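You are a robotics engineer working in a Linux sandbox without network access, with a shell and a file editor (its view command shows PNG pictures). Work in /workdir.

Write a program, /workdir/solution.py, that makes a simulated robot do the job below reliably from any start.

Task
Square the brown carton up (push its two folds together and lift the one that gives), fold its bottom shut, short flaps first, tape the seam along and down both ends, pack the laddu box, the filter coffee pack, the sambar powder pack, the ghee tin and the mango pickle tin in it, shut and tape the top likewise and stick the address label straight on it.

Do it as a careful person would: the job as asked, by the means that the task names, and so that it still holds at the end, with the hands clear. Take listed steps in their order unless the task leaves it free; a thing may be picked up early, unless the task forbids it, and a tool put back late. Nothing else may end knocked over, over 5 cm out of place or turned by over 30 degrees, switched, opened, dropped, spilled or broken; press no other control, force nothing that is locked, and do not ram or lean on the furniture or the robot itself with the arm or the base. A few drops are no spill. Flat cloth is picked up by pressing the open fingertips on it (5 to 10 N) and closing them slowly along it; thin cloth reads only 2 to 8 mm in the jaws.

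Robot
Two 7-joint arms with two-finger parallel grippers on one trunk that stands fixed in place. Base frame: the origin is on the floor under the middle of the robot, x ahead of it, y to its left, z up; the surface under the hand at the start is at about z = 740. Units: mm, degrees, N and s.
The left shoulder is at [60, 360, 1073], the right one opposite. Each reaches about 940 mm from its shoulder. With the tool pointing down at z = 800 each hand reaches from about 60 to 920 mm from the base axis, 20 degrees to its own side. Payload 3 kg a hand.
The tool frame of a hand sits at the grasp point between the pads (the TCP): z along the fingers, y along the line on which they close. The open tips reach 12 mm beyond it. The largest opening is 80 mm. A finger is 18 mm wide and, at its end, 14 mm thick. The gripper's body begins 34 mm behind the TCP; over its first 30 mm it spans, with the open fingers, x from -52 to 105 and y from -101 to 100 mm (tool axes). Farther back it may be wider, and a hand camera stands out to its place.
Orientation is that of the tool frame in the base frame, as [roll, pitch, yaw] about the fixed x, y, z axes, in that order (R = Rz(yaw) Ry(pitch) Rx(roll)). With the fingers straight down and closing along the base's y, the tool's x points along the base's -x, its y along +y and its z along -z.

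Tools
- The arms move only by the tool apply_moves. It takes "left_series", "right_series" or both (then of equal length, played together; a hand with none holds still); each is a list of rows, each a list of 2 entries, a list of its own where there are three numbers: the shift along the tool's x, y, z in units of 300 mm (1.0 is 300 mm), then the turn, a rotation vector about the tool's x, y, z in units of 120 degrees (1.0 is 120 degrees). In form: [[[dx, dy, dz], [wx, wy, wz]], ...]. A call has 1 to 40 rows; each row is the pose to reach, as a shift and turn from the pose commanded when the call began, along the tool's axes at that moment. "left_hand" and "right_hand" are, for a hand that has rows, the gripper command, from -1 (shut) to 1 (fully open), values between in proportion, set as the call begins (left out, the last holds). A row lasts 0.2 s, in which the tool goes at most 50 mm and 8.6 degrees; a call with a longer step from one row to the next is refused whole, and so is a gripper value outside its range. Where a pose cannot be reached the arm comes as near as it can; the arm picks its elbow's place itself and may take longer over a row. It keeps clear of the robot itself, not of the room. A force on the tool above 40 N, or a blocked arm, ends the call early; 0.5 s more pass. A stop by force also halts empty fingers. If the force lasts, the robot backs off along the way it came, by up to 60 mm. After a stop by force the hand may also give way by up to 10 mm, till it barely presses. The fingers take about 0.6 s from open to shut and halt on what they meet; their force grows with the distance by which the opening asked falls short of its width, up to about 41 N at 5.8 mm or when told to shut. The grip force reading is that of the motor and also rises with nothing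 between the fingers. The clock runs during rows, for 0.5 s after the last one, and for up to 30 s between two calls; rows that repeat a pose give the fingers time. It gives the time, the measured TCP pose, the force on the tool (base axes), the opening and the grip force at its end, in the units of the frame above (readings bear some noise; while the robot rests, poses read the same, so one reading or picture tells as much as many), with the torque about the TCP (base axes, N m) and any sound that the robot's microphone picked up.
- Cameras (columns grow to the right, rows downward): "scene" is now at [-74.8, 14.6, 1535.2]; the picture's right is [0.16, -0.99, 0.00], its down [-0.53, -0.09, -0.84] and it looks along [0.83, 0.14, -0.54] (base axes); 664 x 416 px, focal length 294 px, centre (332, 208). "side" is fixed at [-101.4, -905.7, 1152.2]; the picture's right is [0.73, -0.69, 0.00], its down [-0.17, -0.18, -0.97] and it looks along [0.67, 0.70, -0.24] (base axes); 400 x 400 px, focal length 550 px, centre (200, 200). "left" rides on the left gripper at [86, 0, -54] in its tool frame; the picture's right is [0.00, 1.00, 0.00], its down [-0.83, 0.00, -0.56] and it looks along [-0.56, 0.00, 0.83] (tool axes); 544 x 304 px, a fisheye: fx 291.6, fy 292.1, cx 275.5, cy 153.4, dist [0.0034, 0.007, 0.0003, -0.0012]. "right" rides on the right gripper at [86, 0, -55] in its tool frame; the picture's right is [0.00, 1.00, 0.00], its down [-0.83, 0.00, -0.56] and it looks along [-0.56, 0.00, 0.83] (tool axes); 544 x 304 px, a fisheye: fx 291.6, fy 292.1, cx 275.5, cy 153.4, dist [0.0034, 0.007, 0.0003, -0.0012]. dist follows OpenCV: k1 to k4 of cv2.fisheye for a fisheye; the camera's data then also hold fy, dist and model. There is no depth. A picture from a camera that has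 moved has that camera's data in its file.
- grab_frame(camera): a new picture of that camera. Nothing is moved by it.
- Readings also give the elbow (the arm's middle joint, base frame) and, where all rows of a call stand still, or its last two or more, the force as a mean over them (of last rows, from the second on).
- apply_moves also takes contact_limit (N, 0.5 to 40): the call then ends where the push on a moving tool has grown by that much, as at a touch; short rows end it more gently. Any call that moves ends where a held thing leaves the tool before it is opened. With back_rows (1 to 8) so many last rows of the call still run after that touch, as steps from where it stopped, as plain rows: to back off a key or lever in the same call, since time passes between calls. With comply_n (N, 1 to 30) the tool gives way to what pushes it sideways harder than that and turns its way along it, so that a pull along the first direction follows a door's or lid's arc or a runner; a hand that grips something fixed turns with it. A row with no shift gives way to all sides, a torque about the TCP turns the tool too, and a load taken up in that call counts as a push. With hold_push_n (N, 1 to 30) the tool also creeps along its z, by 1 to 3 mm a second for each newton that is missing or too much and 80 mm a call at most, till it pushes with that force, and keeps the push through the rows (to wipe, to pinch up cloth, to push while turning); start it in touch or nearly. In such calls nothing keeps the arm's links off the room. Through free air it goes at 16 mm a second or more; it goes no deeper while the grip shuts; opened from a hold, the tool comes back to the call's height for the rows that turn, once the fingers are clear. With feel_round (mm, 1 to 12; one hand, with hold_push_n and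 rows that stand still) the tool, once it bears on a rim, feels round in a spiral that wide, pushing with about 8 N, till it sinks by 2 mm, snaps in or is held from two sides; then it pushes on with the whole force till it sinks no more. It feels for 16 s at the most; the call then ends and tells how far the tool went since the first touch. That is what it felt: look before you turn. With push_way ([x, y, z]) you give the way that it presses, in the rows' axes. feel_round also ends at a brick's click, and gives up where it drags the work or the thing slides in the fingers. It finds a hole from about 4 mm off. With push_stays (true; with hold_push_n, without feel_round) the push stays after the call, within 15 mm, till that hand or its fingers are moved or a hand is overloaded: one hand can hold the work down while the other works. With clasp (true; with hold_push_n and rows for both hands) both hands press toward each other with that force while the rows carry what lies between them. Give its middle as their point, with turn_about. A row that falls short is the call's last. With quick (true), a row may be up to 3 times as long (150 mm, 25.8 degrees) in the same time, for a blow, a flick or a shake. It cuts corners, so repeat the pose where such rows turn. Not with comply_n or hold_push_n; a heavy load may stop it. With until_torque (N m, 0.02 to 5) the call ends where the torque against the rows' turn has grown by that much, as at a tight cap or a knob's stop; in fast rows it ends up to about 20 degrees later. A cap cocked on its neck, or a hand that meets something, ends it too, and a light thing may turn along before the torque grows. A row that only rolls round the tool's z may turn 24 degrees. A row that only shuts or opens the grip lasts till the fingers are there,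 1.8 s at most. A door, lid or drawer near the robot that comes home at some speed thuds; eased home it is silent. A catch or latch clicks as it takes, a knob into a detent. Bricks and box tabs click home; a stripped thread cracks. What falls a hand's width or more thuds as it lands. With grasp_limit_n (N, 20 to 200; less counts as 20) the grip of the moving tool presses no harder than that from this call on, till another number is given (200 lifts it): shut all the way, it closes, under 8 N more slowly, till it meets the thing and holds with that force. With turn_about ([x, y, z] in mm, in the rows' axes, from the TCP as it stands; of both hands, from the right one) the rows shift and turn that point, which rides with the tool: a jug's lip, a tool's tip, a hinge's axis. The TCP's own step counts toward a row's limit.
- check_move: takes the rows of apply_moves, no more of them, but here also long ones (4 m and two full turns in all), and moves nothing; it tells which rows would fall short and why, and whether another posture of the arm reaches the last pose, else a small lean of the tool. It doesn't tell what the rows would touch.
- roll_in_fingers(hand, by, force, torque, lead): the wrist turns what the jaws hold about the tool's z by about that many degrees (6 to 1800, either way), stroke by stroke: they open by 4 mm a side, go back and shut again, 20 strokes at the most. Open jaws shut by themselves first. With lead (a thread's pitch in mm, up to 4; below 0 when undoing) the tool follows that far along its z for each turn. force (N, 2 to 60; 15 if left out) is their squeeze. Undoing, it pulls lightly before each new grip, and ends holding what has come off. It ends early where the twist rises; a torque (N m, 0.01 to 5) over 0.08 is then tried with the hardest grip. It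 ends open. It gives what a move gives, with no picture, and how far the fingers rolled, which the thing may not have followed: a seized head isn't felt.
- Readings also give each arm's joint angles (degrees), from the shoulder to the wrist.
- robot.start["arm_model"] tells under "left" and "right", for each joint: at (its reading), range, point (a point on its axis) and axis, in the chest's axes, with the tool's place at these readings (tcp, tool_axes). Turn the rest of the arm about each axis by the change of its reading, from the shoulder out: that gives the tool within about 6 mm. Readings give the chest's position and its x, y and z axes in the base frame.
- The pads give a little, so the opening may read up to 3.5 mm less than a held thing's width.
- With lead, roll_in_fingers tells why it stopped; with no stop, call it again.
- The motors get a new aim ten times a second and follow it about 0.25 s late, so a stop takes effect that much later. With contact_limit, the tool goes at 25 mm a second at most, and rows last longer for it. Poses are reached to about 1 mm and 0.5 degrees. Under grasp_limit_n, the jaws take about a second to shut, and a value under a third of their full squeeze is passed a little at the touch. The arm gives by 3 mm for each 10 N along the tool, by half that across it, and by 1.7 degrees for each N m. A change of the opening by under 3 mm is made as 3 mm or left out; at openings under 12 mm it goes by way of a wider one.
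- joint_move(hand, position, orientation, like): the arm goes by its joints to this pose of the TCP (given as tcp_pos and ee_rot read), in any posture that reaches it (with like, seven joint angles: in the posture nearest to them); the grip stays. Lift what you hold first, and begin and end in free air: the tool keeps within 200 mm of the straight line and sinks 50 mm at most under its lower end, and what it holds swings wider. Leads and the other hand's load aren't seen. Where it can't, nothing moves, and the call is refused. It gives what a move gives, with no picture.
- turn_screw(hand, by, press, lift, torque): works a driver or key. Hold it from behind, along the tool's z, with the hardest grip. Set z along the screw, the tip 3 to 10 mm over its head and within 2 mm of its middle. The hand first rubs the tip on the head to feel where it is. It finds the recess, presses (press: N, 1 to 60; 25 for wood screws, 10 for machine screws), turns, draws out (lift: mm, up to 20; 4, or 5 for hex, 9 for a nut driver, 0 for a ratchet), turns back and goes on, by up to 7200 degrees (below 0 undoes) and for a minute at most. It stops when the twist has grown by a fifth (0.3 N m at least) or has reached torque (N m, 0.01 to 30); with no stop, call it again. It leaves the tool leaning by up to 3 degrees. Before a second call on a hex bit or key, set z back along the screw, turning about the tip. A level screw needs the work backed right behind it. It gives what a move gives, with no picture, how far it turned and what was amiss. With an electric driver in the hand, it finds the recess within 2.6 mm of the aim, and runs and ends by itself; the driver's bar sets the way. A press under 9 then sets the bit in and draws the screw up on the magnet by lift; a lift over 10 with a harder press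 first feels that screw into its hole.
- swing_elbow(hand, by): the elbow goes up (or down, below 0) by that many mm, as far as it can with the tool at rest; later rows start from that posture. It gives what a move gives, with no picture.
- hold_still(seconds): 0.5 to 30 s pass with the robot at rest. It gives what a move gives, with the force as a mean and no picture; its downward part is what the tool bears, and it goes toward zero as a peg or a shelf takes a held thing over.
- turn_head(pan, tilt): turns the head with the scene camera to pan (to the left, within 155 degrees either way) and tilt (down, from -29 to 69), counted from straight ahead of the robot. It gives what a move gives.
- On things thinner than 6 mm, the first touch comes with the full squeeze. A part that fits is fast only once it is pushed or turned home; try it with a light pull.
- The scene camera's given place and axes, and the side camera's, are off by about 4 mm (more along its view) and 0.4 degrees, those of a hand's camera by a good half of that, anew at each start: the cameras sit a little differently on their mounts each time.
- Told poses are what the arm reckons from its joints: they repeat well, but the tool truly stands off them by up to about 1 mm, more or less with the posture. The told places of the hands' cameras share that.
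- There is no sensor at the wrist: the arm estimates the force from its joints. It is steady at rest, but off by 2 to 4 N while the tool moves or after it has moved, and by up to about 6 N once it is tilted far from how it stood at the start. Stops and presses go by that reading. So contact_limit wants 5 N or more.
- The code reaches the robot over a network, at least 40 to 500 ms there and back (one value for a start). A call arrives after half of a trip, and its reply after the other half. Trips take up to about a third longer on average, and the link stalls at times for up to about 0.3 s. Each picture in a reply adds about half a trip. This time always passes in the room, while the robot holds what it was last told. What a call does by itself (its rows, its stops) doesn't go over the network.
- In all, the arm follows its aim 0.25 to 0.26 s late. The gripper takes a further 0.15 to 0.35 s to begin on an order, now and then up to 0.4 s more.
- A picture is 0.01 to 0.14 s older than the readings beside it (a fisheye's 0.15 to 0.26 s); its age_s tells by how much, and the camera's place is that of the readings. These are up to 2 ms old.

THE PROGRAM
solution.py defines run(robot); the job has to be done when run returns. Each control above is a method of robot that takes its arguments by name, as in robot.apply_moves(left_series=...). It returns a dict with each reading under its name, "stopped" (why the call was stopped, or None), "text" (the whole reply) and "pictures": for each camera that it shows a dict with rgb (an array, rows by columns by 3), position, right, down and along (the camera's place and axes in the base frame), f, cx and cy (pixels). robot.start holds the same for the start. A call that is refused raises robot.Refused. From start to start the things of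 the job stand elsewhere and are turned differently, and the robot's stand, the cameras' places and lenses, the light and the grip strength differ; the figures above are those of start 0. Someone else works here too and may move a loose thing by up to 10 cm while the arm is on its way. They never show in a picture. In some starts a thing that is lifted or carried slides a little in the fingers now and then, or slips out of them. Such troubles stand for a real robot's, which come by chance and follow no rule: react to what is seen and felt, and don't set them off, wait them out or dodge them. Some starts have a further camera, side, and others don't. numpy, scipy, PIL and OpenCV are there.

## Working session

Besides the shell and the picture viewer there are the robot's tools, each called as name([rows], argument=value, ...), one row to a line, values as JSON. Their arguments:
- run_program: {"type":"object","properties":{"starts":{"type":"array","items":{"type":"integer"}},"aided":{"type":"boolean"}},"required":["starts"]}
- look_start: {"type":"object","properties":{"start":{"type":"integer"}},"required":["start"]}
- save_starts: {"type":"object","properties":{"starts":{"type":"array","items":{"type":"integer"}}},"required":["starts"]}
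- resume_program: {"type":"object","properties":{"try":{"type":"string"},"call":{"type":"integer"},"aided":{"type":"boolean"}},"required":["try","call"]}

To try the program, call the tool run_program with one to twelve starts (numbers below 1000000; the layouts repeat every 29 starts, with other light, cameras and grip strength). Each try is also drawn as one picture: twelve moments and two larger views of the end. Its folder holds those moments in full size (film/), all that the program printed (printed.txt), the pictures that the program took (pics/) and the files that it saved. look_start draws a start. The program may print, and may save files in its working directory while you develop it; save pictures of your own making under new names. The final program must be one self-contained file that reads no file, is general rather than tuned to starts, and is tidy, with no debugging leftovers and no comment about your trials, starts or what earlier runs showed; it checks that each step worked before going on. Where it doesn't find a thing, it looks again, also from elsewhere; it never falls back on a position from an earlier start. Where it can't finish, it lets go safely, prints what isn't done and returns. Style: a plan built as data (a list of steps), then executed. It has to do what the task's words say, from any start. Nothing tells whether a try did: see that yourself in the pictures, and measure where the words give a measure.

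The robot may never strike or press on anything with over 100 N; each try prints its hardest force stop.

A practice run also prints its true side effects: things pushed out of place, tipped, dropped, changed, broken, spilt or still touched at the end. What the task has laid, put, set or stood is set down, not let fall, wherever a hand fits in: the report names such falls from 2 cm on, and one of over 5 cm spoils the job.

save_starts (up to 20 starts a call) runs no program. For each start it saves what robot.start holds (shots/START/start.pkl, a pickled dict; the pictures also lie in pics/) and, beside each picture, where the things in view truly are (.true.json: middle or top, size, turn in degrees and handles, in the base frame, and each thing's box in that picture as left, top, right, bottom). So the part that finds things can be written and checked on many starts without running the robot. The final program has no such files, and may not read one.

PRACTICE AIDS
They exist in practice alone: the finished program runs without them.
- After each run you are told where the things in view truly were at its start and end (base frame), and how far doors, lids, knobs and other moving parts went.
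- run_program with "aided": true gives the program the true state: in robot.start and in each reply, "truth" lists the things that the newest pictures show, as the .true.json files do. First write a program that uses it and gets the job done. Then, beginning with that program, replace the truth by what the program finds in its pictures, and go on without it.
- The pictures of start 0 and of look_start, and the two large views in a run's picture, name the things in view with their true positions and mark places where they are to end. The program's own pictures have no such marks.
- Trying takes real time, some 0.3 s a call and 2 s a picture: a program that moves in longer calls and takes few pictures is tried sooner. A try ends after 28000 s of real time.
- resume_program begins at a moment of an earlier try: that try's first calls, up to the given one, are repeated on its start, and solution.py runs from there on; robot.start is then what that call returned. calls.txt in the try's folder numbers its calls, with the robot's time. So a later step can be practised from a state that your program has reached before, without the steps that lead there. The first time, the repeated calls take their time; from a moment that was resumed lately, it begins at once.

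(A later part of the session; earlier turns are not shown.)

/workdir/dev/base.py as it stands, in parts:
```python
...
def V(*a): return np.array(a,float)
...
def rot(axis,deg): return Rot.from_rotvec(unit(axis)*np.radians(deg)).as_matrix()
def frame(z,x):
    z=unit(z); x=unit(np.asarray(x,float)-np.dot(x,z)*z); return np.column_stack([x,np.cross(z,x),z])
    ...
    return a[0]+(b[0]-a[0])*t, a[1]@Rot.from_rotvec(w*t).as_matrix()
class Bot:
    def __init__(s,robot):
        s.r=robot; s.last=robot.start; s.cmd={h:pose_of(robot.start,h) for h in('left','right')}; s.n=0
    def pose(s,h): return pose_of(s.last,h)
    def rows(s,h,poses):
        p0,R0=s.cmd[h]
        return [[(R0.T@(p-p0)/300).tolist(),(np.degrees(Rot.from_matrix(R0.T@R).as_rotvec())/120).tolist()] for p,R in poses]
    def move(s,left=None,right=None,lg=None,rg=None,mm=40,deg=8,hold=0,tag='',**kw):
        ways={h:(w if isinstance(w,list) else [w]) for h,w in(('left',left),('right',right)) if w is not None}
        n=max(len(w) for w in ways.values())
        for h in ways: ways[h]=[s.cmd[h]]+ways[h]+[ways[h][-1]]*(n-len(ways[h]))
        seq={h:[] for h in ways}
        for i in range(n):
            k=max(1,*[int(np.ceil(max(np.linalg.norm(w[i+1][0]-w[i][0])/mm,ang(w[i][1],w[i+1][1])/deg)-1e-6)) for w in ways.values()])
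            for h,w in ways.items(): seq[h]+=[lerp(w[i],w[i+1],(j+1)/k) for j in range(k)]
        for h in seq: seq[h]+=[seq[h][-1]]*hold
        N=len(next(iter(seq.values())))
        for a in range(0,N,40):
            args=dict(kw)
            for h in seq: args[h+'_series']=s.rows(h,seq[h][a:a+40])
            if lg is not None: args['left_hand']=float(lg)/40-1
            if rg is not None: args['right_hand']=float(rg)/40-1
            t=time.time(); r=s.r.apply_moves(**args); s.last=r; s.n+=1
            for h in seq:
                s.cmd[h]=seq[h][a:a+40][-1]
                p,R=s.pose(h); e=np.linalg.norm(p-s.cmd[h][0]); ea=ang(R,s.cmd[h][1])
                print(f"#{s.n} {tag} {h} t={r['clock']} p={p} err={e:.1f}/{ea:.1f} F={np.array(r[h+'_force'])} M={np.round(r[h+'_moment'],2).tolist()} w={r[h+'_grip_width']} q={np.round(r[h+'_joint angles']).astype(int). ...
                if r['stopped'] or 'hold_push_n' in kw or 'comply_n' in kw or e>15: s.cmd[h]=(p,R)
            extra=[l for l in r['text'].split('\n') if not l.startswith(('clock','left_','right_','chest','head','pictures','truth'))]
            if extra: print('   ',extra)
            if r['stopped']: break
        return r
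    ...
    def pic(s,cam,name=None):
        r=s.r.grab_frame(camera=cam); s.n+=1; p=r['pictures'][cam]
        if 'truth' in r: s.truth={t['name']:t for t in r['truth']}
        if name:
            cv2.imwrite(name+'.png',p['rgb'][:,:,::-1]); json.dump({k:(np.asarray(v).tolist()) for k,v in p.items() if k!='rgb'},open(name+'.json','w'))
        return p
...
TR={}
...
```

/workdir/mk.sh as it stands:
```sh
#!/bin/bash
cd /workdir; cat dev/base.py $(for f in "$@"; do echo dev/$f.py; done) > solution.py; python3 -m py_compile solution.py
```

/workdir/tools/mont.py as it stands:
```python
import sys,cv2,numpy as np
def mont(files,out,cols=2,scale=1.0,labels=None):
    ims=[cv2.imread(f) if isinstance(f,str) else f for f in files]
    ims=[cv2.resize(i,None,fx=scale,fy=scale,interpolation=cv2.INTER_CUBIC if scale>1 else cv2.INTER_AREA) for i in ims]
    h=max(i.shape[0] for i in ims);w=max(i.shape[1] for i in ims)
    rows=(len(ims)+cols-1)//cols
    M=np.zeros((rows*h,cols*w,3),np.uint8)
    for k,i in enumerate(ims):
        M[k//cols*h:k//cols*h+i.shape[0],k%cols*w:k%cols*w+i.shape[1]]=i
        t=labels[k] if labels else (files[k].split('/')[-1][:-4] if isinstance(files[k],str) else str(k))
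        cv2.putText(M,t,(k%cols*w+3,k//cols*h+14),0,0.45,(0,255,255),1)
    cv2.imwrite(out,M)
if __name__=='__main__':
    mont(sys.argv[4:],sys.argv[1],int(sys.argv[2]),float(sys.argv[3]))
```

run_program(starts=[19], aided=true)

```text
start 19: the program ran to its end; ended at 16 s after 25 calls; force stops 0; side effects: parcel is still touched; parcel right is still touched; parcel left is still touched; picture: runs/006_start19/film.png
truly, at the start (base frame, mm): brown carton middle [715.0, -65.0, 742.0], turned -90.0 degrees; laddu box middle [630.0, 240.0, 757.0], turned 2.0 degrees; brown carton inside top [670.0, -65.0, 818.0], turned -90.0 degrees; filter coffee pack middle [630.0, 130.0, 758.0], turned 2.0 degrees; sambar powder pack middle [775.0, 240.0, 755.0], turned 2.0 degrees; ghee tin middle [755.0, 135.0, 760.0], turned -90.0 degrees; mango pickle tin middle [850.0, 135.0, 760.0], turned -90.0 degrees; address label middle [920.0, -310.0, 815.0], turned -90.0 degrees; brown carton back bottom flap middle [626.0, -215.0, 751.0], turned to 0.0 degrees (shut 90.0, open 0.0); brown carton right bottom flap middle [630.0, -250.0, 744.0], turned to -0.0 degrees (shut 90.0, open 0.0); brown carton back wall middle [715.0, -215.0, 751.0], turned to 178.0 degrees (shut 90.0, open 0.0); brown carton right wall middle [715.0, -251.0, 744.0], turned to 2.0 degrees (shut 90.0, open 0.0); brown carton back top flap middle [804.0, -215.0, 751.0], turned to 0.0 degrees (shut 90.0, open 0.0); brown carton front bottom flap middle [626.0, -65.0, 742.0], turned to 0.0 degrees (shut 90.0, open 0.0); brown carton left bottom flap middle [630.0, -30.0, 748.0], turned to 0.0 degrees (shut 90.0, open 0.0); red tape gun middle [744.0, -496.0, 769.0], turned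 10.0 degrees
truly, at the end (base frame, mm): brown carton middle [716.0, -58.0, 742.0], turned -90.0 degrees; laddu box middle [630.0, 240.0, 757.0], turned 2.0 degrees; brown carton inside top [671.0, -57.0, 818.0], turned -90.0 degrees; filter coffee pack middle [630.0, 130.0, 758.0], turned 2.0 degrees; sambar powder pack middle [775.0, 240.0, 755.0], turned 2.0 degrees; ghee tin middle [755.0, 135.0, 760.0], turned -90.0 degrees; mango pickle tin middle [850.0, 135.0, 760.0], turned -90.0 degrees; address label middle [920.0, -310.0, 815.0], turned -90.0 degrees; brown carton left wall middle [716.0, -22.0, 748.0], turned to 2.0 degrees (shut 90.0, open 0.0); brown carton right wall middle [716.0, -243.0, 744.0], turned to 2.0 degrees (shut 90.0, open 0.0); brown carton back wall middle [716.0, -207.0, 751.0], turned to 178.0 degrees (shut 90.0, open 0.0); brown carton left top flap middle [801.0, -23.0, 748.0], turned to 0.0 degrees (shut 90.0, open 0.0); brown carton left bottom flap middle [631.0, -22.0, 748.0], turned to 0.0 degrees (shut 90.0, open 0.0); brown carton right top flap middle [800.0, -243.0, 744.0], turned to -0.0 degrees (shut 90.0, open 0.0); brown carton right bottom flap middle [631.0, -242.0, 744.0], turned to -0.0 degrees (shut 90.0, open 0.0); brown carton back top flap middle [804.0, -208.0, 751.0], turned to 0.0 degrees (shut 90.0, open 0.0)
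truly, parts that move: brown carton back bottom flap turns from 90 (shut) to 0 (open) degrees: 0 at the start, 0 to 0 on the way, 0 at the end; brown carton right bottom flap turns from 90 (shut) to 0 (open) degrees: -0 at the start, -0 to -0 on the way, -0 at the end; brown carton back wall turns from 90 (shut) to 0 (open) degrees: 178 at the start, 178 to 178 on the way, 178 at the end; brown carton right wall turns from 90 (shut) to 0 (open) degrees: 2 at the start, 2 to 2 on the way, 2 at the end; brown carton back top flap turns from 90 (shut) to 0 (open) degrees: 0 at the start, 0 to 0 on the way, 0 at the end; brown carton front bottom flap turns from 90 (shut) to 0 (open) degrees: 0 at the start, 0 to 0 on the way, 0 at the end; brown carton left bottom flap turns from 90 (shut) to 0 (open) degrees: 0 at the start, 0 to 0 on the way, 0 at the end; brown carton left wall turns from 90 (shut) to 0 (open) degrees: 2 at the start, 2 to 2 on the way, 2 at the end
0)]
   T carton [715.0, -62.0, 742.0] yaw -90.0 tilt 0 btf=0 bw=178 lbf=0 ltf=0 lw=2 rbf=-0 rtf=-0 rw=2
#14  left t=11.2 p=[715.6  57.9 753.6] err=2.0/0.1 F=[-0.1  4.   0. ] M=[-0.17, -0.08, 0.05] w=0.0 q=[14, 57, 13, 80, -16, 45, -57] 
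#14  right t=11.2 p=[ 715.2 -330.2  753.8] err=1.2/0.2 F=[-0.6 -4.9  0.7] M=[0.29, -0.21, -0.06] w=0.0 q=[-5, 46, 8, 100, -10, 34, -81] 
    ["left joints allow a turn about the tool's z of: [170.0, -200.0]", "right joints allow a turn about the tool's z of: [240.0, -150.0]"]
[('left wall', 2.0), ('right wall', 2.0), ('back wall', 178.0)]
   T carton [715.0, -61.0, 742.0] yaw -90.0 tilt 0 btf=0 bw=178 lbf=0 ltf=0 lw=2 rbf=-0 rtf=-0 rw=2
#16  left t=12.4 p=[715.9  58.4 753.7] err=2.6/0.2 F=[-0.7  5.6  0.7] M=[-0.24, -0.13, 0.05] w=0.0 q=[14, 57, 13, 80, -16, 45, -57] 
#16  right t=12.4 p=[ 715.1 -329.2  754.1] err=2.2/0.2 F=[-0.9 -6.2  0.8] M=[0.22, -0.14, -0.01] w=0.0 q=[-5, 46, 8, 100, -10, 34, -80] 
    ["left joints allow a turn about the tool's z of: [170.0, -200.0]", "right joints allow a turn about the tool's z of: [230.0, -150.0]"]
[('left wall', 2.0), ('right wall', 2.0), ('back wall', 178.0)]
   T carton [715.0, -60.0, 742.0] yaw -90.0 tilt 0 btf=0 bw=178 lbf=0 ltf=0 lw=2 rbf=-0 rtf=-0 rw=2
#18  left t=13.6 p=[716.1  59.5 753.9] err=3.7/0.3 F=[-0.5  6.9  1.1] M=[-0.16, -0.16, 0.06] w=0.0 q=[14, 57, 13, 80, -16, 45, -57] 
#18  right t=13.6 p=[ 715.1 -328.3  753.8] err=3.3/0.3 F=[-1.5 -8.   0.8] M=[0.22, -0.16, 0.06] w=0.0 q=[-5, 46, 8, 100, -11, 34, -80] 
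    ["left joints allow a turn about the tool's z of: [170.0, -200.0]", "right joints allow a turn about the tool's z of: [230.0, -150.0]"]
[('left wall', 2.0), ('right wall', 2.0), ('back wall', 178.0)]
   T carton [716.0, -59.0, 742.0] yaw -90.0 tilt 0 btf=0 bw=178 lbf=0 ltf=0 lw=2 rbf=-0 rtf=-0 rw=2
#20  left t=14.8 p=[716.3  61.  753.8] err=5.2/0.3 F=[ 0.4  9.2 -0.4] M=[-0.12, -0.09, 0.03] w=0.0 q=[14, 57, 13, 80, -16, 45, -57] 
#20  right t=14.8 p=[ 715.4 -326.6  754. ] err=4.6/0.4 F=[ -0.4 -10.4   0.4] M=[0.31, -0.25, 0.0] w=0.0 q=[-5, 46, 8, 100, -11, 34, -80] 
    ["left joints allow a turn about the tool's z of: [170.0, -200.0]", "right joints allow a turn about the tool's z of: [230.0, -150.0]"]
[('left wall', 2.0), ('right wall', 2.0), ('back wall', 178.0)]
   T carton [716.0, -58.0, 742.0] yaw -90.0 tilt 0 btf=0 bw=178 lbf=0 ltf=0 lw=2 rbf=-0 rtf=-0 rw=2
   T carton [716.0, -58.0, 742.0] yaw -90.0 tilt 0 btf=0 bw=178 lbf=0 ltf=0 lw=2 rbf=-0 rtf=-0 rw=2
```

```bash
cd /workdir; python3 - <<'EOF'
s=open('dev/base.py').read()
s=s.replace("class Bot:","""LOG=open('log.txt','w')
def log(*a,**k): print(*a,file=LOG,flush=True)
def angs(r):
    T={t['name']:t for t in r.get('truth',[])}; TR.update(T); c=T.get('brown carton')
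    s=f"C{np.array(c['centre']).astype(int).tolist()} y{c['yaw']:.0f} t{c['tilt']} " if c else ''
    return s+' '.join(''.join(w[0] for w in n.split()[2:])+f"={t['now']:.0f}" for n,t in sorted(T.items()) if 'now' in t)
def ii(a): return '['+','.join(str(int(round(x))) for x in a)+']'
class Bot:""")
a=s.index('                print(f"#{s.n}'); b=s.index("                if r['stopped'] or 'hold")
s=s[:a]+"""                log(f"#{s.n} {tag} {h[0]} p={ii(p)} e={ii(p-s.cmd[h][0])}/{ea:.0f} F={ii(r[h+'_force'])} w={r[h+'_grip_width']:.0f}"+(f" q={ii(r[h+'_joint angles'])}" if s.showq or ea>4 else ''),r['stopped'] or '')
"""+s[b:]
s=s.replace("'pictures','truth'))]","'pictures','truth','left joints','right joints'))]").replace("if extra: print('   ',extra)","if extra: log('   ',extra)\n            log('    ',angs(r))")
s=s.replace("s.n=0\n","s.n=0; s.showq=False\n")
s=s[:s.index("TR={}")]+"""TR={}
def snap(b,name,cams=('scene','side','left','right')):
    for c in cams: b.pic(c,f'{name}_{c}')
    log(f'#{b.n} snap',name)
"""
open('dev/base.py','w').write(s)
EOF
cat > dev/e3.py <<'EOF'
def run(robot):
    import os
    print(os.getcwd(), os.path.exists('/workdir/mk.sh'))
    b=Bot(robot)
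    RL=frame(-Z,Y); RR=frame(-Z,-Y)
    b.move(left=(V(715,62,850),RL),right=(V(715,-345,850),RR),lg=0,rg=0)
    b.move(left=(V(715,62,754),RL),right=(V(715,-345,754),RR),mm=20)
    b.pic('scene')
    b.move(left=(V(715,52,754),RL),right=(V(715,-326,754),RR),mm=5)
    def P(th,sq): return (V(715,-175-(160-sq)*np.cos(np.radians(th)),754+150*(np.sin(np.radians(th))-0.035)),RR)
    for th,sq in ((4,9),(6,8),(9,7),(13,6),(18,5),(24,4),(30,3),(36,3),(42,3)):
        b.move(right=P(th,sq),left=b.cmd['left'],mm=5,hold=1)
    snap(b,'a')
    b.move(right=[P(30,0),(V(715,-360,800),RR)],mm=5)
    snap(b,'b')
EOF
./mk.sh e3
cat > show.sh <<'EOF'
#!/bin/bash
# show.sh name... : montage of the newest run's snapshots
cd /workdir; R=$(ls -d runs/* | tail -1); R=${RUN:-$R}; F=""; for n in "$@"; do F="$F $(ls $R/${n}_*.png $R/${n}.png 2>/dev/null)"; done
python3 tools/mont.py v/a.png ${COLS:-2} ${SC:-1} $F
EOF
cat > lg.sh <<'EOF'
#!/bin/bash
cd /workdir; R=$(ls -d runs/* | tail -1); cat ${RUN:-$R}/log.txt
EOF
chmod +x *.sh
```

```text
(no output)
```

run_program(starts=[19], aided=true)

```text
start 19: the program ran to its end; ended at 25 s after 22 calls; force stops 0; side effects: none; picture: runs/007_start19/film.png
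truly, at the start (base frame, mm): brown carton middle [715.0, -65.0, 742.0], turned -90.0 degrees; laddu box middle [630.0, 240.0, 757.0], turned 2.0 degrees; brown carton inside top [670.0, -65.0, 818.0], turned -90.0 degrees; filter coffee pack middle [630.0, 130.0, 758.0], turned 2.0 degrees; sambar powder pack middle [775.0, 240.0, 755.0], turned 2.0 degrees; ghee tin middle [755.0, 135.0, 760.0], turned -90.0 degrees; mango pickle tin middle [850.0, 135.0, 760.0], turned -90.0 degrees; address label middle [920.0, -310.0, 815.0], turned -90.0 degrees; brown carton back bottom flap middle [626.0, -215.0, 751.0], turned to 0.0 degrees (shut 90.0, open 0.0); brown carton right bottom flap middle [630.0, -250.0, 744.0], turned to -0.0 degrees (shut 90.0, open 0.0); brown carton back wall middle [715.0, -215.0, 751.0], turned to 178.0 degrees (shut 90.0, open 0.0); brown carton right wall middle [715.0, -251.0, 744.0], turned to 2.0 degrees (shut 90.0, open 0.0); brown carton back top flap middle [804.0, -215.0, 751.0], turned to 0.0 degrees (shut 90.0, open 0.0); brown carton front bottom flap middle [626.0, -65.0, 742.0], turned to 0.0 degrees (shut 90.0, open 0.0); brown carton left bottom flap middle [630.0, -30.0, 748.0], turned to 0.0 degrees (shut 90.0, open 0.0); red tape gun middle [744.0, -496.0, 769.0], turned 10.0 degrees
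truly, at the end (base frame, mm): brown carton middle [714.0, -67.0, 742.0], turned -90.0 degrees; laddu box middle [630.0, 240.0, 757.0], turned 2.0 degrees; brown carton inside top [670.0, -67.0, 818.0], turned -90.0 degrees; filter coffee pack middle [630.0, 130.0, 758.0], turned 2.0 degrees; sambar powder pack middle [775.0, 240.0, 755.0], turned 2.0 degrees; ghee tin middle [755.0, 135.0, 760.0], turned -90.0 degrees; mango pickle tin middle [850.0, 135.0, 760.0], turned -90.0 degrees; address label middle [920.0, -310.0, 815.0], turned -90.0 degrees; brown carton left wall middle [714.0, -32.0, 748.0], turned to 2.0 degrees (shut 90.0, open 0.0); brown carton right wall middle [714.0, -252.0, 744.0], turned to 2.0 degrees (shut 90.0, open 0.0); brown carton left top flap middle [799.0, -32.0, 748.0], turned to 0.1 degrees (shut 90.0, open 0.0); brown carton left bottom flap middle [629.0, -31.0, 748.0], turned to 0.1 degrees (shut 90.0, open 0.0); brown carton back wall middle [714.0, -217.0, 751.0], turned to 178.0 degrees (shut 90.0, open 0.0); brown carton right top flap middle [799.0, -252.0, 744.0], turned to -0.0 degrees (shut 90.0, open 0.0); brown carton right bottom flap middle [629.0, -251.0, 744.0], turned to -0.0 degrees (shut 90.0, open 0.0); brown carton front top flap middle [803.0, -67.0, 742.0], turned to 0.0 degrees (shut 90.0, open 0.0)
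truly, parts that move: brown carton back bottom flap turns from 90 (shut) to 0 (open) degrees: 0 at the start, 0 to 0 on the way, 0 at the end; brown carton right bottom flap turns from 90 (shut) to 0 (open) degrees: -0 at the start, -0 to -0 on the way, -0 at the end; brown carton back wall turns from 90 (shut) to 0 (open) degrees: 178 at the start, 178 to 178 on the way, 178 at the end; brown carton right wall turns from 90 (shut) to 0 (open) degrees: 2 at the start, 2 to 2 on the way, 2 at the end; brown carton back top flap turns from 90 (shut) to 0 (open) degrees: 0 at the start, 0 to 0 on the way, 0 at the end; brown carton front bottom flap turns from 90 (shut) to 0 (open) degrees: 0 at the start, 0 to 0 on the way, 0 at the end; brown carton left bottom flap turns from 90 (shut) to 0 (open) degrees: 0 at the start, 0 to 0.1 on the way, 0.1 at the end; brown carton left wall turns from 90 (shut) to 0 (open) degrees: 2 at the start, 2 to 2 on the way, 2 at the end
/workdir/runs/007_start19 True
```

```bash
cd /workdir; ./lg.sh; ./show.sh a b_side b_scene
```

```text
#1  l p=[715,62,849] e=[0,0,-1]/0 F=[-2,1,2] w=0 
#1  r p=[715,-345,850] e=[0,0,0]/0 F=[-1,-2,0] w=0 
     C[715, -65, 742] y-90 t0 btf=0 bw=178 lbf=0 ltf=0 lw=2 rbf=-0 rw=2
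#2  l p=[715,63,753] e=[0,1,-1]/0 F=[2,1,2] w=0 
#2  r p=[716,-345,754] e=[0,0,0]/0 F=[-2,-1,0] w=0 
     C[715, -65, 742] y-90 t0 bw=178 ftf=0 lbf=0 ltf=0 lw=2 rbf=-0 rw=2
#4  l p=[716,57,753] e=[0,5,-1]/0 F=[-2,10,2] w=0 
#4  r p=[715,-331,754] e=[0,-5,0]/0 F=[-1,-10,0] w=0 
     C[716, -62, 742] y-90 t0 bbf=0 btf=0 bw=178 lbf=0 ltf=0 lw=2 rbf=-0 rw=2
#5  l p=[716,57,753] e=[1,5,-1]/0 F=[-2,11,2] w=0 
#5  r p=[715,-330,759] e=[0,-5,0]/1 F=[0,-10,-1] w=0 
     C[715, -61, 743] y-90 t0 bbf=0 btf=0 bw=178 lbf=0 ltf=0 lw=2 rbf=-0 rw=2
#6  l p=[716,57,753] e=[1,5,-1]/0 F=[-2,11,2] w=0 
#6  r p=[715,-330,764] e=[0,-4,0]/0 F=[2,-10,0] w=0 
     C[715, -61, 744] y-90 t1 btf=0 bw=178 ftf=0 lbf=0 ltf=0 lw=2 rbf=-0 rw=2
#7  l p=[716,57,753] e=[1,5,-1]/0 F=[-2,11,2] w=0 
#7  r p=[716,-330,772] e=[1,-4,0]/0 F=[-2,-11,0] w=0 
     C[716, -61, 747] y-90 t2 bw=178 fbf=0 ftf=0 lbf=0 ltf=0 lw=2 rbf=-0 rw=2
#8  l p=[716,58,754] e=[1,6,0]/0 F=[-2,11,2] w=0 
#8  r p=[716,-329,782] e=[1,-4,0]/0 F=[-1,-9,0] w=0 
     C[716, -61, 750] y-90 t4 bw=178 fbf=0 ftf=0 lbf=0 ltf=0 lw=2 rbf=-0 rw=2
#9  l p=[716,58,754] e=[1,6,0]/0 F=[-2,12,2] w=0 
#9  r p=[715,-327,795] e=[0,-5,0]/1 F=[-1,-11,-1] w=0 
     C[716, -60, 753] y-90 t6 bw=178 fbf=0 ftf=0 lbf=0 ltf=0 lw=2 rbf=-0 rw=2
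#10  l p=[716,59,753] e=[1,7,-1]/0 F=[-3,14,2] w=0 
#10  r p=[715,-324,811] e=[0,-7,1]/1 F=[0,-15,1] w=0 
     C[716, -59, 758] y-90 t8 bw=178 fbf=0 ftf=0 lbf=0 ltf=0 lw=2 rbf=-0 rw=2
#11  l p=[716,61,753] e=[1,9,-1]/1 F=[-3,16,4] w=0 
#11  r p=[716,-320,825] e=[1,-9,1]/1 F=[-1,-18,2] w=0 
     C[716, -56, 762] y-90 t11 bw=178 fbf=0 ftf=0 lbf=0 ltf=0 lw=2 rbf=-0 rw=2
#12  l p=[717,63,754] e=[2,11,0]/1 F=[-2,20,4] w=0 
#12  r p=[716,-314,840] e=[1,-12,3]/1 F=[-1,-23,3] w=0 
     C[717, -53, 767] y-90 t13 bw=178 fbf=0 ftf=0 lbf=0 ltf=0 lw=2 rbf=-0 rw=2
#13  l p=[718,66,753] e=[3,14,-1]/1 F=[-1,25,5] w=0 
#13  r p=[716,-308,853] e=[2,-16,4]/1 F=[-1,-31,6] w=0 
     C[717, -49, 770] y-90 t15 bw=178 fbf=0 ftf=0 lbf=0 ltf=0 lw=2 rbf=-0 rw=2
#17 snap a
#18  r p=[714,-343,795] e=[-1,17,-5]/1 F=[0,0,-1] w=0 
     C[714, -67, 742] y-90 t0 bw=178 ftf=0 lbf=0 ltf=0 lw=2 rbf=-0 rtf=-0 rw=2
#22 snap b
```

View /workdir/v/a.png

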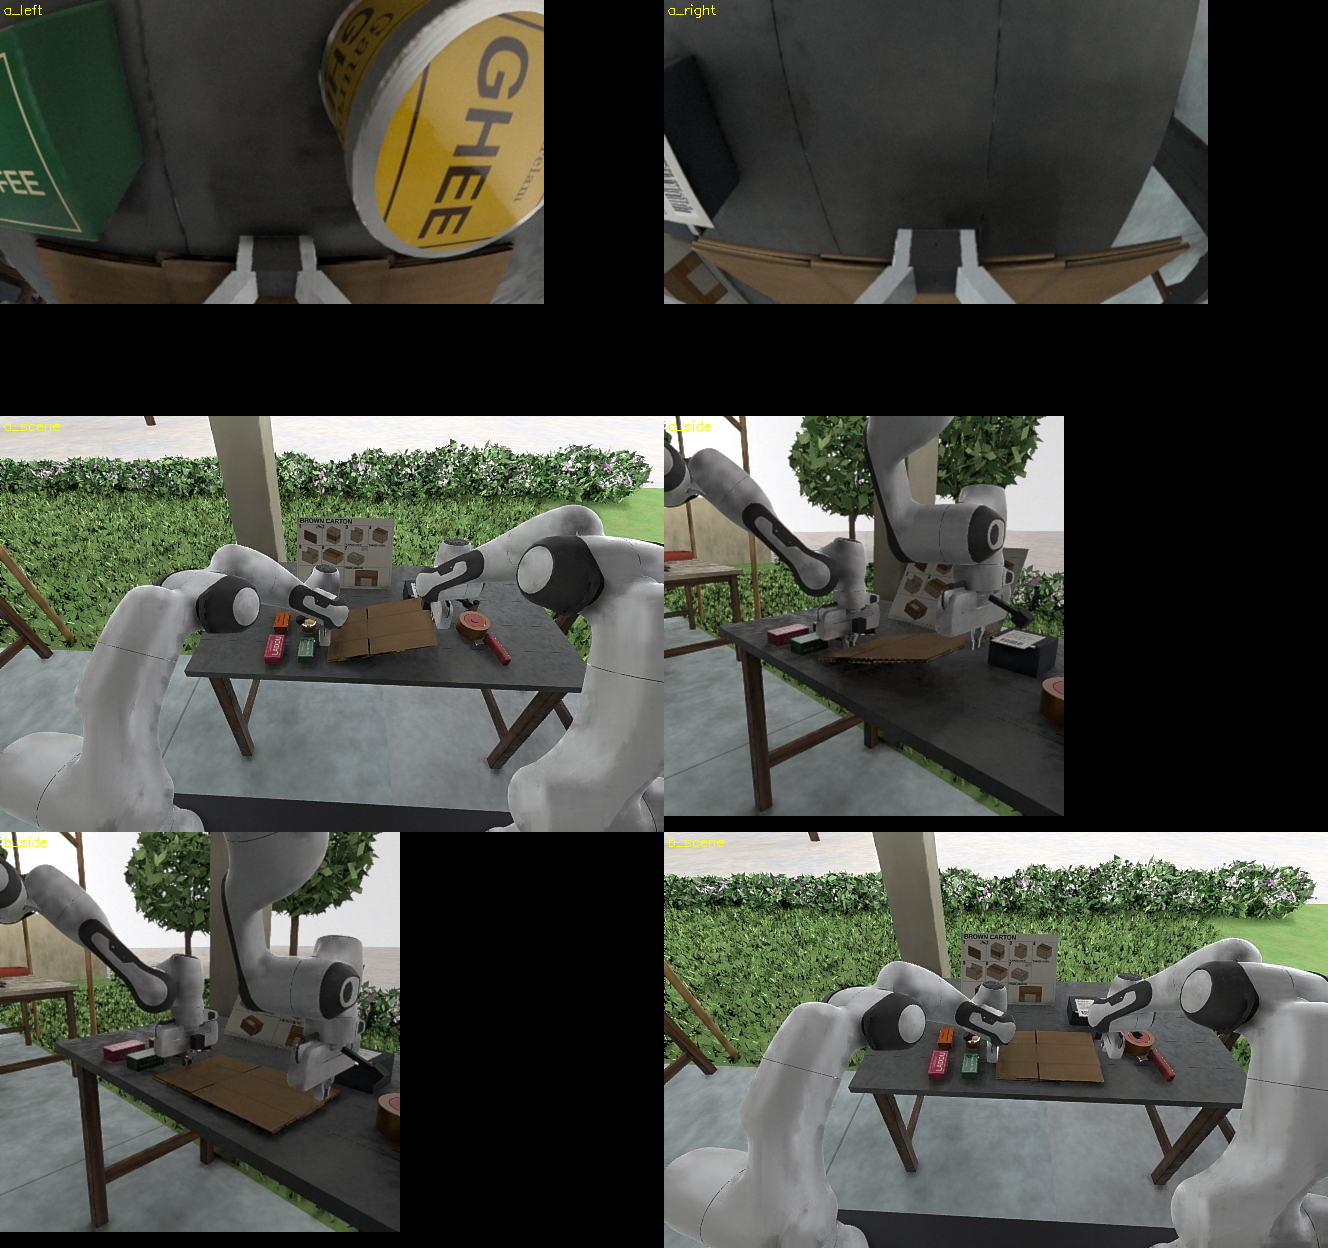

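```bash
cd /workdir; cat > dev/e3.py <<'EOF'
def run(robot):
    b=Bot(robot)
    def tipose(y,z,side,tilt):
        # side +1 left; tilt>0: tip leads
        R=rot(X,-side*tilt)@frame(-Z,(Y if tilt<=0 else -Y)*side)
        inward=R[:,0]*(1 if tilt>0 else -1)
        return V(715,y,z)-R@V(0,0,12)-9*inward,R
    for tl,trr in ((0,0),(15,15),(15,-15),(-15,15),(-15,-15)):
        log('=== tilt',tl,trr)
        b.pic('scene'); y=b.truth['brown carton']['centre'][1]; yl=y+110; yr=y-260
        zl=741+(5 if tl>0 else 0)*0; zr=741
        L=lambda d,h=0: tipose(yl-d,zl+h,1,tl); Rr=lambda d,h=0: tipose(yr+d,zr+h,-1,trr)
        b.move(left=L(-12,100),right=Rr(-12,100),lg=0,rg=0)
        b.move(left=L(-12),right=Rr(-12),mm=30)
        for d in (4,8,11,14):
            b.move(left=L(d),right=Rr(d),mm=4)
        b.move(left=L(14),right=Rr(14,25),mm=4)
        b.move(left=L(14),right=Rr(14,0),mm=6)
        b.move(left=L(14,25),right=Rr(14,0),mm=4)
        b.move(left=L(14,0),right=Rr(14,0),mm=6)
        b.move(left=[L(-12),L(-12,100)],right=[Rr(-12),Rr(-12,100)],mm=20)
EOF
./mk.sh e3
```

```text
(no output)
```

run_program(starts=[19], aided=true)

```text
start 19: the program ran to its end; ended at 70 s after 60 calls; force stops 4, the hardest at 43 N; side effects: none; picture: runs/008_start19/film.png
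truly, at the start (base frame, mm): brown carton middle [715.0, -65.0, 742.0], turned -90.0 degrees; laddu box middle [630.0, 240.0, 757.0], turned 2.0 degrees; brown carton inside top [670.0, -65.0, 818.0], turned -90.0 degrees; filter coffee pack middle [630.0, 130.0, 758.0], turned 2.0 degrees; sambar powder pack middle [775.0, 240.0, 755.0], turned 2.0 degrees; ghee tin middle [755.0, 135.0, 760.0], turned -90.0 degrees; mango pickle tin middle [850.0, 135.0, 760.0], turned -90.0 degrees; address label middle [920.0, -310.0, 815.0], turned -90.0 degrees; brown carton back bottom flap middle [626.0, -215.0, 751.0], turned to 0.0 degrees (shut 90.0, open 0.0); brown carton right bottom flap middle [630.0, -250.0, 744.0], turned to -0.0 degrees (shut 90.0, open 0.0); brown carton back wall middle [715.0, -215.0, 751.0], turned to 178.0 degrees (shut 90.0, open 0.0); brown carton right wall middle [715.0, -251.0, 744.0], turned to 2.0 degrees (shut 90.0, open 0.0); brown carton back top flap middle [804.0, -215.0, 751.0], turned to 0.0 degrees (shut 90.0, open 0.0); brown carton front bottom flap middle [626.0, -65.0, 742.0], turned to 0.0 degrees (shut 90.0, open 0.0); brown carton left bottom flap middle [630.0, -30.0, 748.0], turned to 0.0 degrees (shut 90.0, open 0.0); red tape gun middle [744.0, -496.0, 769.0], turned 10.0 degrees
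truly, at the end (base frame, mm): brown carton middle [724.0, -70.0, 742.0], turned -89.0 degrees; laddu box middle [630.0, 240.0, 757.0], turned 2.0 degrees; brown carton inside top [680.0, -71.0, 818.0], turned -89.0 degrees; filter coffee pack middle [630.0, 130.0, 758.0], turned 2.0 degrees; sambar powder pack middle [775.0, 240.0, 755.0], turned 2.0 degrees; ghee tin middle [755.0, 135.0, 760.0], turned -90.0 degrees; mango pickle tin middle [850.0, 135.0, 760.0], turned -90.0 degrees; address label middle [920.0, -310.0, 815.0], turned -90.0 degrees; brown carton right wall middle [728.0, -255.0, 744.0], turned to 2.0 degrees (shut 90.0, open 0.0); brown carton left wall middle [724.0, -35.0, 748.0], turned to 2.0 degrees (shut 90.0, open 0.0); brown carton right bottom flap middle [643.0, -257.0, 745.0], turned to 0.4 degrees (shut 90.0, open 0.0); brown carton back wall middle [728.0, -220.0, 751.0], turned to 178.0 degrees (shut 90.0, open 0.0); brown carton left bottom flap middle [639.0, -37.0, 748.0], turned to 0.1 degrees (shut 90.0, open 0.0); brown carton left top flap middle [809.0, -33.0, 748.0], turned to -0.0 degrees (shut 90.0, open 0.0); brown carton back bottom flap middle [639.0, -222.0, 751.0], turned to -0.2 degrees (shut 90.0, open 0.0); brown carton front bottom flap middle [636.0, -72.0, 742.0], turned to 0.2 degrees (shut 90.0, open 0.0)
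truly, parts that move: brown carton back bottom flap turns from 90 (shut) to 0 (open) degrees: 0 at the start, -0.2 to 0 on the way, -0.2 at the end; brown carton right bottom flap turns from 90 (shut) to 0 (open) degrees: -0 at the start, -0 to 0.4 on the way, 0.4 at the end; brown carton back wall turns from 90 (shut) to 0 (open) degrees: 178 at the start, 172.9 to 178 on the way, 178 at the end; brown carton right wall turns from 90 (shut) to 0 (open) degrees: 2 at the start, 2 to 7.1 on the way, 2 at the end; brown carton back top flap turns from 90 (shut) to 0 (open) degrees: 0 at the start, 0 to 0 on the way, 0 at the end; brown carton front bottom flap turns from 90 (shut) to 0 (open) degrees: 0 at the start, 0 to 0.2 on the way, 0.2 at the end; brown carton left bottom flap turns from 90 (shut) to 0 (open) degrees: 0 at the start, 0 to 0.1 on the way, 0.1 at the end; brown carton left wall turns from 90 (shut) to 0 (open) degrees: 2 at the start, 2 to 7.1 on the way, 2 at the end
```

```bash
cd /workdir; ./lg.sh | sed -e 's/ [a-z]\{2\}f=-\?0//g' | paste -sd' ' | sed -e 's/#\([0-9]*\)  l/\n#\1 l/g' -e 's/===/\n===/g' -e 's/ w=0//g' -e 's/  */ /g' | cut -c1-190
```

```text
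=== tilt 0 0 
#2 l p=[715,66,853] e=[0,0,0]/0 F=[-2,0,3] #2 r p=[716,-346,854] e=[1,0,1]/0 F=[-2,-2,0] C[715, -65, 742] y-90 t0 bw=178 lw=2 rw=2 
#3 l p=[715,66,754] e=[0,0,1]/0 F=[-1,1,2] #3 r p=[715,-346,753] e=[0,0,0]/0 F=[0,-2,0] C[715, -65, 742] y-90 t0 bw=178 lw=2 rw=2 
#4 l p=[716,54,753] e=[1,4,0]/0 F=[1,10,2] #4 r p=[715,-333,753] e=[0,-3,0]/0 F=[0,-9,0] C[715, -64, 742] y-90 t0 bw=178 lw=2 rw=2 
#5 l p=[716,54,753] e=[1,8,0]/0 F=[0,15,3] #5 r p=[715,-333,753] e=[0,-7,0]/1 F=[-1,-16,1] C[716, -64, 742] y-90 t0 bw=178 lw=2 rw=2 
#6 l p=[717,54,753] e=[2,11,0]/1 F=[0,20,5] #6 r p=[715,-333,753] e=[0,-10,0]/1 F=[-1,-21,1] C[716, -64, 742] y-90 t0 bw=178 lw=2 rw=2 
#7 l p=[718,54,752] e=[3,14,-1]/1 F=[0,24,4] #7 r p=[716,-334,753] e=[1,-14,0]/1 F=[0,-27,1] C[717, -65, 742] y-90 t0 bw=178 lw=2 rw=2 
#8 l p=[718,54,752] e=[3,14,-1]/1 F=[0,24,3] #8 r p=[715,-332,778] e=[0,-12,0]/1 F=[-1,-24,-1] C[717, -65, 748] y-90 t3 bw=177 lw=3 rw=3 
#9 l p=[718,54,752] e=[3,14,-1]/1 F=[1,27,5] #9 r p=[716,-334,756] e=[1,-14,3]/1 F=[0,-24,4] C[717, -65, 743] y-90 t1 bw=178 lw=2 rw=2 
#10 l p=[717,53,776] e=[2,13,-2]/1 F=[-1,23,3] #10 r p=[715,-333,753] e=[0,-13,0]/1 F=[-1,-24,0] C[716, -65, 755] y-90 t7 bw=173 lw=7 rw=7 
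#11 l p=[718,54,752] e=[3,14,-1]/1 F=[-1,23,5] #11 r p=[716,-333,756] e=[1,-13,3]/1 F=[-2,-24,6] C[716, -64, 743] y-90 t1 bw=178 lw=2 rw=2 
#12 l p=[715,67,852] e=[0,1,-1]/0 F=[-1,0,1] #12 r p=[715,-346,852] e=[0,0,-1]/0 F=[0,-1,-1] C[715, -64, 742] y-90 t0 bw=178 lw=2 rw=2 
=== tilt 15 15 
#14 l p=[715,70,850] e=[0,0,0]/16 F=[0,1,1] q=[26,44,-5,88,25,48,80] #14 r p=[715,-347,851] e=[0,1,1]/26 F=[-2,0,0] q=[-64,99,92,100,-89,82,-209] ['right hand out of reach, approached as far
#15 l p=[719,70,755] e=[4,0,4]/16 F=[-2,0,8] q=[24,55,-3,83,26,41,77] #15 r p=[708,-344,768] e=[-7,4,18]/26 F=[-1,1,-2] q=[-64,99,82,99,-91,72,-209] ['right hand out of reach, approached as 
#16 l p=[719,70,755] e=[4,16,4]/16 F=[-2,4,8] q=[24,55,-4,83,26,41,77] #16 r p=[708,-342,769] e=[-7,-11,18]/26 F=[-1,1,-2] q=[-64,99,82,99,-91,72,-209] ['right hand out of reach, approached 
#17 l p=[720,69,754] e=[5,19,4]/13 F=[-3,10,12] q=[25,55,-4,83,27,41,79] #17 r p=[707,-342,768] e=[-8,-14,17]/26 F=[0,1,-2] q=[-64,98,81,100,-91,72,-208] ['right hand out of reach, approache
#18 l p=[719,66,754] e=[4,19,4]/11 F=[-3,9,10] q=[26,55,-4,83,27,40,81] #18 r p=[707,-340,768] e=[-8,-15,17]/26 F=[-1,0,-2] q=[-64,98,81,100,-91,72,-209] ['right hand out of reach, approache
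#19 l p=[719,64,754] e=[4,20,4]/10 F=[0,13,13] q=[26,55,-4,83,28,40,83] #19 r p=[707,-339,768] e=[-8,-18,18]/26 F=[-2,0,-2] q=[-64,98,81,100,-91,72,-209] ['right hand out of reach, approache
#20 l p=[719,61,754] e=[4,17,4]/8 F=[0,10,13] q=[26,55,-5,83,28,40,84] #20 r p=[705,-338,768] e=[-10,-16,-7]/25 F=[0,-1,-1] q=[-64,98,81,100,-92,72,-209] ['right hand out of reach, approache
#21 l p=[718,58,754] e=[3,15,4]/6 F=[-1,13,16] q=[27,55,-5,83,28,40,86] #21 r p=[705,-336,768] e=[-10,-14,18]/25 F=[0,-1,-1] q=[-64,98,81,100,-92,71,-209] ['right hand out of reach, approach
#22 l p=[717,53,754] e=[2,9,-21]/6 F=[0,9,9] q=[27,55,-5,83,29,40,87] #22 r p=[704,-335,767] e=[-10,-14,17]/25 F=[0,0,0] q=[-63,98,81,100,-92,72,-209] ['right hand out of reach, approached a
#23 l p=[717,52,754] e=[2,8,4]/4 F=[0,9,10] q=[28,55,-5,83,29,39,88] #23 r p=[704,-334,767] e=[-11,-13,17]/25 F=[-1,-1,0] q=[-63,98,81,101,-92,72,-209] ['right hand out of reach, approached 
#24 l p=[717,52,754] e=[2,-18,-96]/5 F=[7,-4,7] q=[27,55,-5,84,29,39,88] #24 r p=[704,-334,767] e=[-11,13,-83]/24 F=[0,-1,0] q=[-64,99,81,101,-93,72,-209] ['right hand out of reach, approach
=== tilt 15 -15 
#26 l p=[713,64,846] e=[-2,2,-5]/0 F=[1,1,1] #26 r p=[714,-348,854] e=[-1,0,-1]/0 F=[0,-2,1] C[713, -71, 742] y-89 t0 bw=178 lw=2 rw=2 
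#27 l p=[711,64,755] e=[-4,1,5]/1 F=[-1,0,1] w=9 stopped in row 4 (left hand): the force on the tool passed its limit at 40 N (the readings are from after the stop); the commanded pose is no
#28 l p=[717,53,754] e=[2,6,4]/0 F=[-4,13,12] #28 r p=[715,-336,756] e=[0,-3,1]/0 F=[1,-6,4] ['stops so far: 1, the hardest at 40 N'] C[714, -68, 742] y-90 t0 bw=178 lw=2 rw=2 
#29 l p=[718,52,754] e=[3,9,4]/1 F=[-6,18,13] #29 r p=[715,-336,756] e=[0,-7,1]/0 F=[0,-13,4] ['stops so far: 1, the hardest at 40 N'] C[715, -69, 742] y-90 t0 bw=178 lw=2 rw=2 
#30 l p=[718,52,754] e=[3,12,4]/1 F=[-6,23,13] #30 r p=[716,-336,756] e=[0,-10,1]/1 F=[0,-18,5] ['stops so far: 1, the hardest at 40 N'] C[715, -69, 742] y-90 t0 bw=178 lw=2 rw=2 
#31 l p=[719,51,754] e=[4,15,4]/1 F=[-8,28,14] #31 r p=[715,-336,756] e=[0,-14,1]/1 F=[-1,-23,5] ['stops so far: 1, the hardest at 40 N'] C[716, -69, 742] y-90 t0 bw=178 lw=2 rw=2 
#32 l p=[719,50,754] e=[4,13,4]/1 F=[-2,1,3] stopped in row 5 (left hand): the force on the tool passed its limit at 43 N (the readings are from after the stop); the commanded pose is now th
#33 l p=[720,50,756] e=[5,13,6]/1 F=[-3,23,14] #33 r p=[716,-336,762] e=[1,-13,7]/1 F=[-3,-25,18] ['stops so far: 2, the hardest at 43 N'] C[716, -71, 743] y-90 t1 bw=178 lw=2 rw=2 
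#34 l p=[720,53,764] e=[5,17,-11]/1 F=[0,2,1] stopped in row 6 (right hand): the force on the tool passed its limit at 40 N (the readings are from after the stop); the commanded pose is now 
#35 l p=[721,53,758] e=[6,16,7]/1 F=[0,30,11] #35 r p=[717,-333,762] e=[2,-10,7]/1 F=[0,-22,16] ['stops so far: 3, the hardest at 43 N'] C[718, -68, 744] y-90 t1 bw=178 lw=2 rw=2 
#36 l p=[717,49,754] e=[2,-14,-96]/0 F=[0,2,2] stopped in row 3 (left hand): the force on the tool passed its limit at 40 N (the readings are from after the stop); the commanded pose is now 
=== tilt -15 15 
#38 l p=[716,50,780] e=[1,-5,-75]/134 F=[-2,0,1] q=[73,78,-65,88,91,58,119] #38 r p=[716,-343,788] e=[1,12,-62]/125 F=[-1,-1,1] q=[-42,76,68,83,-73,85,1] ['left hand out of reach, approached
#39 l p=[716,51,780] e=[1,-5,25]/134 F=[-2,0,1] q=[73,78,-65,88,91,58,119] #39 r p=[716,-343,785] e=[1,13,35]/118 F=[0,0,0] q=[-42,76,67,82,-71,85,7] ['left hand out of reach, approached as 
#40 l p=[716,51,780] e=[1,11,25]/134 F=[-2,0,1] q=[73,78,-65,88,91,58,119] #40 r p=[717,-343,783] e=[2,-4,33]/111 F=[0,-1,0] q=[-42,77,67,82,-69,85,12] ['left hand out of reach, approached a
#41 l p=[716,51,780] e=[1,15,25]/134 F=[-2,0,1] q=[73,78,-65,88,91,58,119] #41 r p=[717,-344,781] e=[2,-8,31]/104 F=[0,0,0] q=[-42,77,66,81,-67,84,18] ['left hand out of reach, approached as
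#42 l p=[716,51,780] e=[1,18,25]/134 F=[-1,0,0] q=[73,78,-65,88,91,58,119] #42 r p=[717,-343,780] e=[2,-10,30]/98 F=[0,0,2] q=[-42,78,67,81,-67,84,24] ['left hand out of reach, approached as
#43 l p=[716,51,780] e=[1,21,25]/134 F=[-1,0,0] q=[73,78,-65,88,91,58,119] #43 r p=[717,-342,778] e=[2,-12,28]/92 F=[1,-1,0] q=[-42,78,67,81,-66,83,29] ['left hand out of reach, approached a
#44 l p=[716,51,780] e=[1,21,25]/134 F=[-1,0,0] q=[73,78,-65,88,91,58,119] #44 r p=[717,-341,778] e=[2,-11,3]/87 F=[0,-2,2] q=[-43,78,67,81,-65,82,33] ['left hand out of reach, approached as
#45 l p=[716,51,780] e=[1,21,25]/134 F=[-1,0,0] q=[73,78,-65,88,91,58,119] #45 r p=[716,-340,776] e=[2,-11,26]/87 F=[1,-1,2] q=[-43,78,66,81,-65,82,33] ['left hand out of reach, approached a
#46 l p=[716,51,779] e=[1,21,-1]/134 F=[-2,0,-1] q=[73,78,-65,88,91,58,119] #46 r p=[717,-341,775] e=[2,-11,24]/82 F=[0,0,0] q=[-44,79,67,81,-65,82,38] ['left hand out of reach, approached a
#47 l p=[716,51,779] e=[1,21,24]/134 F=[-1,0,-1] q=[73,78,-65,88,91,58,119] #47 r p=[716,-340,774] e=[1,-10,24]/77 F=[0,-2,0] q=[-44,79,67,81,-64,80,42] ['left hand out of reach, approached 
#48 l p=[716,51,780] e=[1,-5,-75]/134 F=[-1,0,-1] q=[73,78,-65,88,91,58,119] #48 r p=[716,-341,772] e=[1,15,-78]/73 F=[0,-1,2] q=[-44,79,67,82,-63,79,46] ['left hand out of reach, approached
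=== tilt -15 -15 
#50 l p=[716,51,780] e=[1,-7,-75]/134 F=[-1,0,-1] q=[73,78,-65,88,91,58,119] #50 r p=[716,-341,777] e=[1,6,-78]/101 F=[1,1,0] q=[-44,78,67,81,-63,81,41] ['left hand out of reach, approached 
#51 l p=[716,51,779] e=[1,-7,24]/134 F=[-1,0,-1] q=[73,78,-65,88,91,58,119] #51 r p=[716,-341,776] e=[1,6,21]/95 F=[-2,0,0] q=[-43,78,66,81,-64,81,35] ['left hand out of reach, approached as
#52 l p=[716,51,780] e=[1,9,25]/134 F=[-1,0,-1] q=[73,78,-65,88,91,58,119] #52 r p=[716,-341,774] e=[0,-9,19]/90 F=[-1,0,1] q=[-43,79,67,81,-66,83,30] ['left hand out of reach, approached as
#53 l p=[716,51,780] e=[1,13,25]/134 F=[-1,0,-1] q=[73,78,-65,88,91,58,119] #53 r p=[716,-341,773] e=[0,-13,18]/84 F=[-1,-1,0] q=[-42,78,67,80,-67,83,26] ['left hand out of reach, approached
#54 l p=[716,51,780] e=[1,16,25]/134 F=[-1,0,-1] q=[73,78,-65,88,91,58,119] #54 r p=[716,-339,772] e=[0,-14,17]/79 F=[-1,-1,0] q=[-41,78,66,81,-68,84,22] ['left hand out of reach, approached
#55 l p=[716,51,780] e=[1,19,25]/134 F=[-1,0,-1] q=[73,78,-65,88,91,58,119] #55 r p=[716,-338,771] e=[1,-17,16]/75 F=[1,-2,0] q=[-41,78,66,81,-69,83,18] ['left hand out of reach, approached 
#56 l p=[716,51,779] e=[1,19,24]/134 F=[-1,0,-1] q=[73,78,-65,88,91,58,119] #56 r p=[716,-337,772] e=[1,-15,-8]/70 F=[1,-1,0] q=[-41,77,66,81,-69,84,14] ['left hand out of reach, approached 
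#57 l p=[716,51,779] e=[1,19,24]/134 F=[-2,0,-1] q=[73,78,-65,88,91,58,119] #57 r p=[716,-336,770] e=[1,-15,15]/66 F=[0,-2,1] q=[-41,78,67,81,-71,84,11] ['left hand out of reach, approached 
#58 l p=[716,51,780] e=[1,19,0]/134 F=[0,0,0] q=[73,78,-65,88,91,58,119] #58 r p=[716,-335,770] e=[1,-14,15]/62 F=[-1,-1,0] q=[-41,78,67,82,-72,84,7] ['left hand out of reach, approached as 
#59 l p=[716,51,780] e=[1,19,25]/134 F=[0,0,0] q=[73,78,-65,88,91,58,119] #59 r p=[716,-334,769] e=[1,-12,14]/59 F=[0,-1,1] q=[-40,78,66,82,-72,84,4] ['left hand out of reach, approached as 
#60 l p=[716,51,780] e=[1,-7,-75]/134 F=[0,0,0] q=[73,78,-65,88,91,58,119] #60 r p=[716,-335,768] e=[0,12,-87]/55 F=[1,-1,2] q=[-40,78,66,82,-73,84,2] ['left hand out of reach, approached as
```

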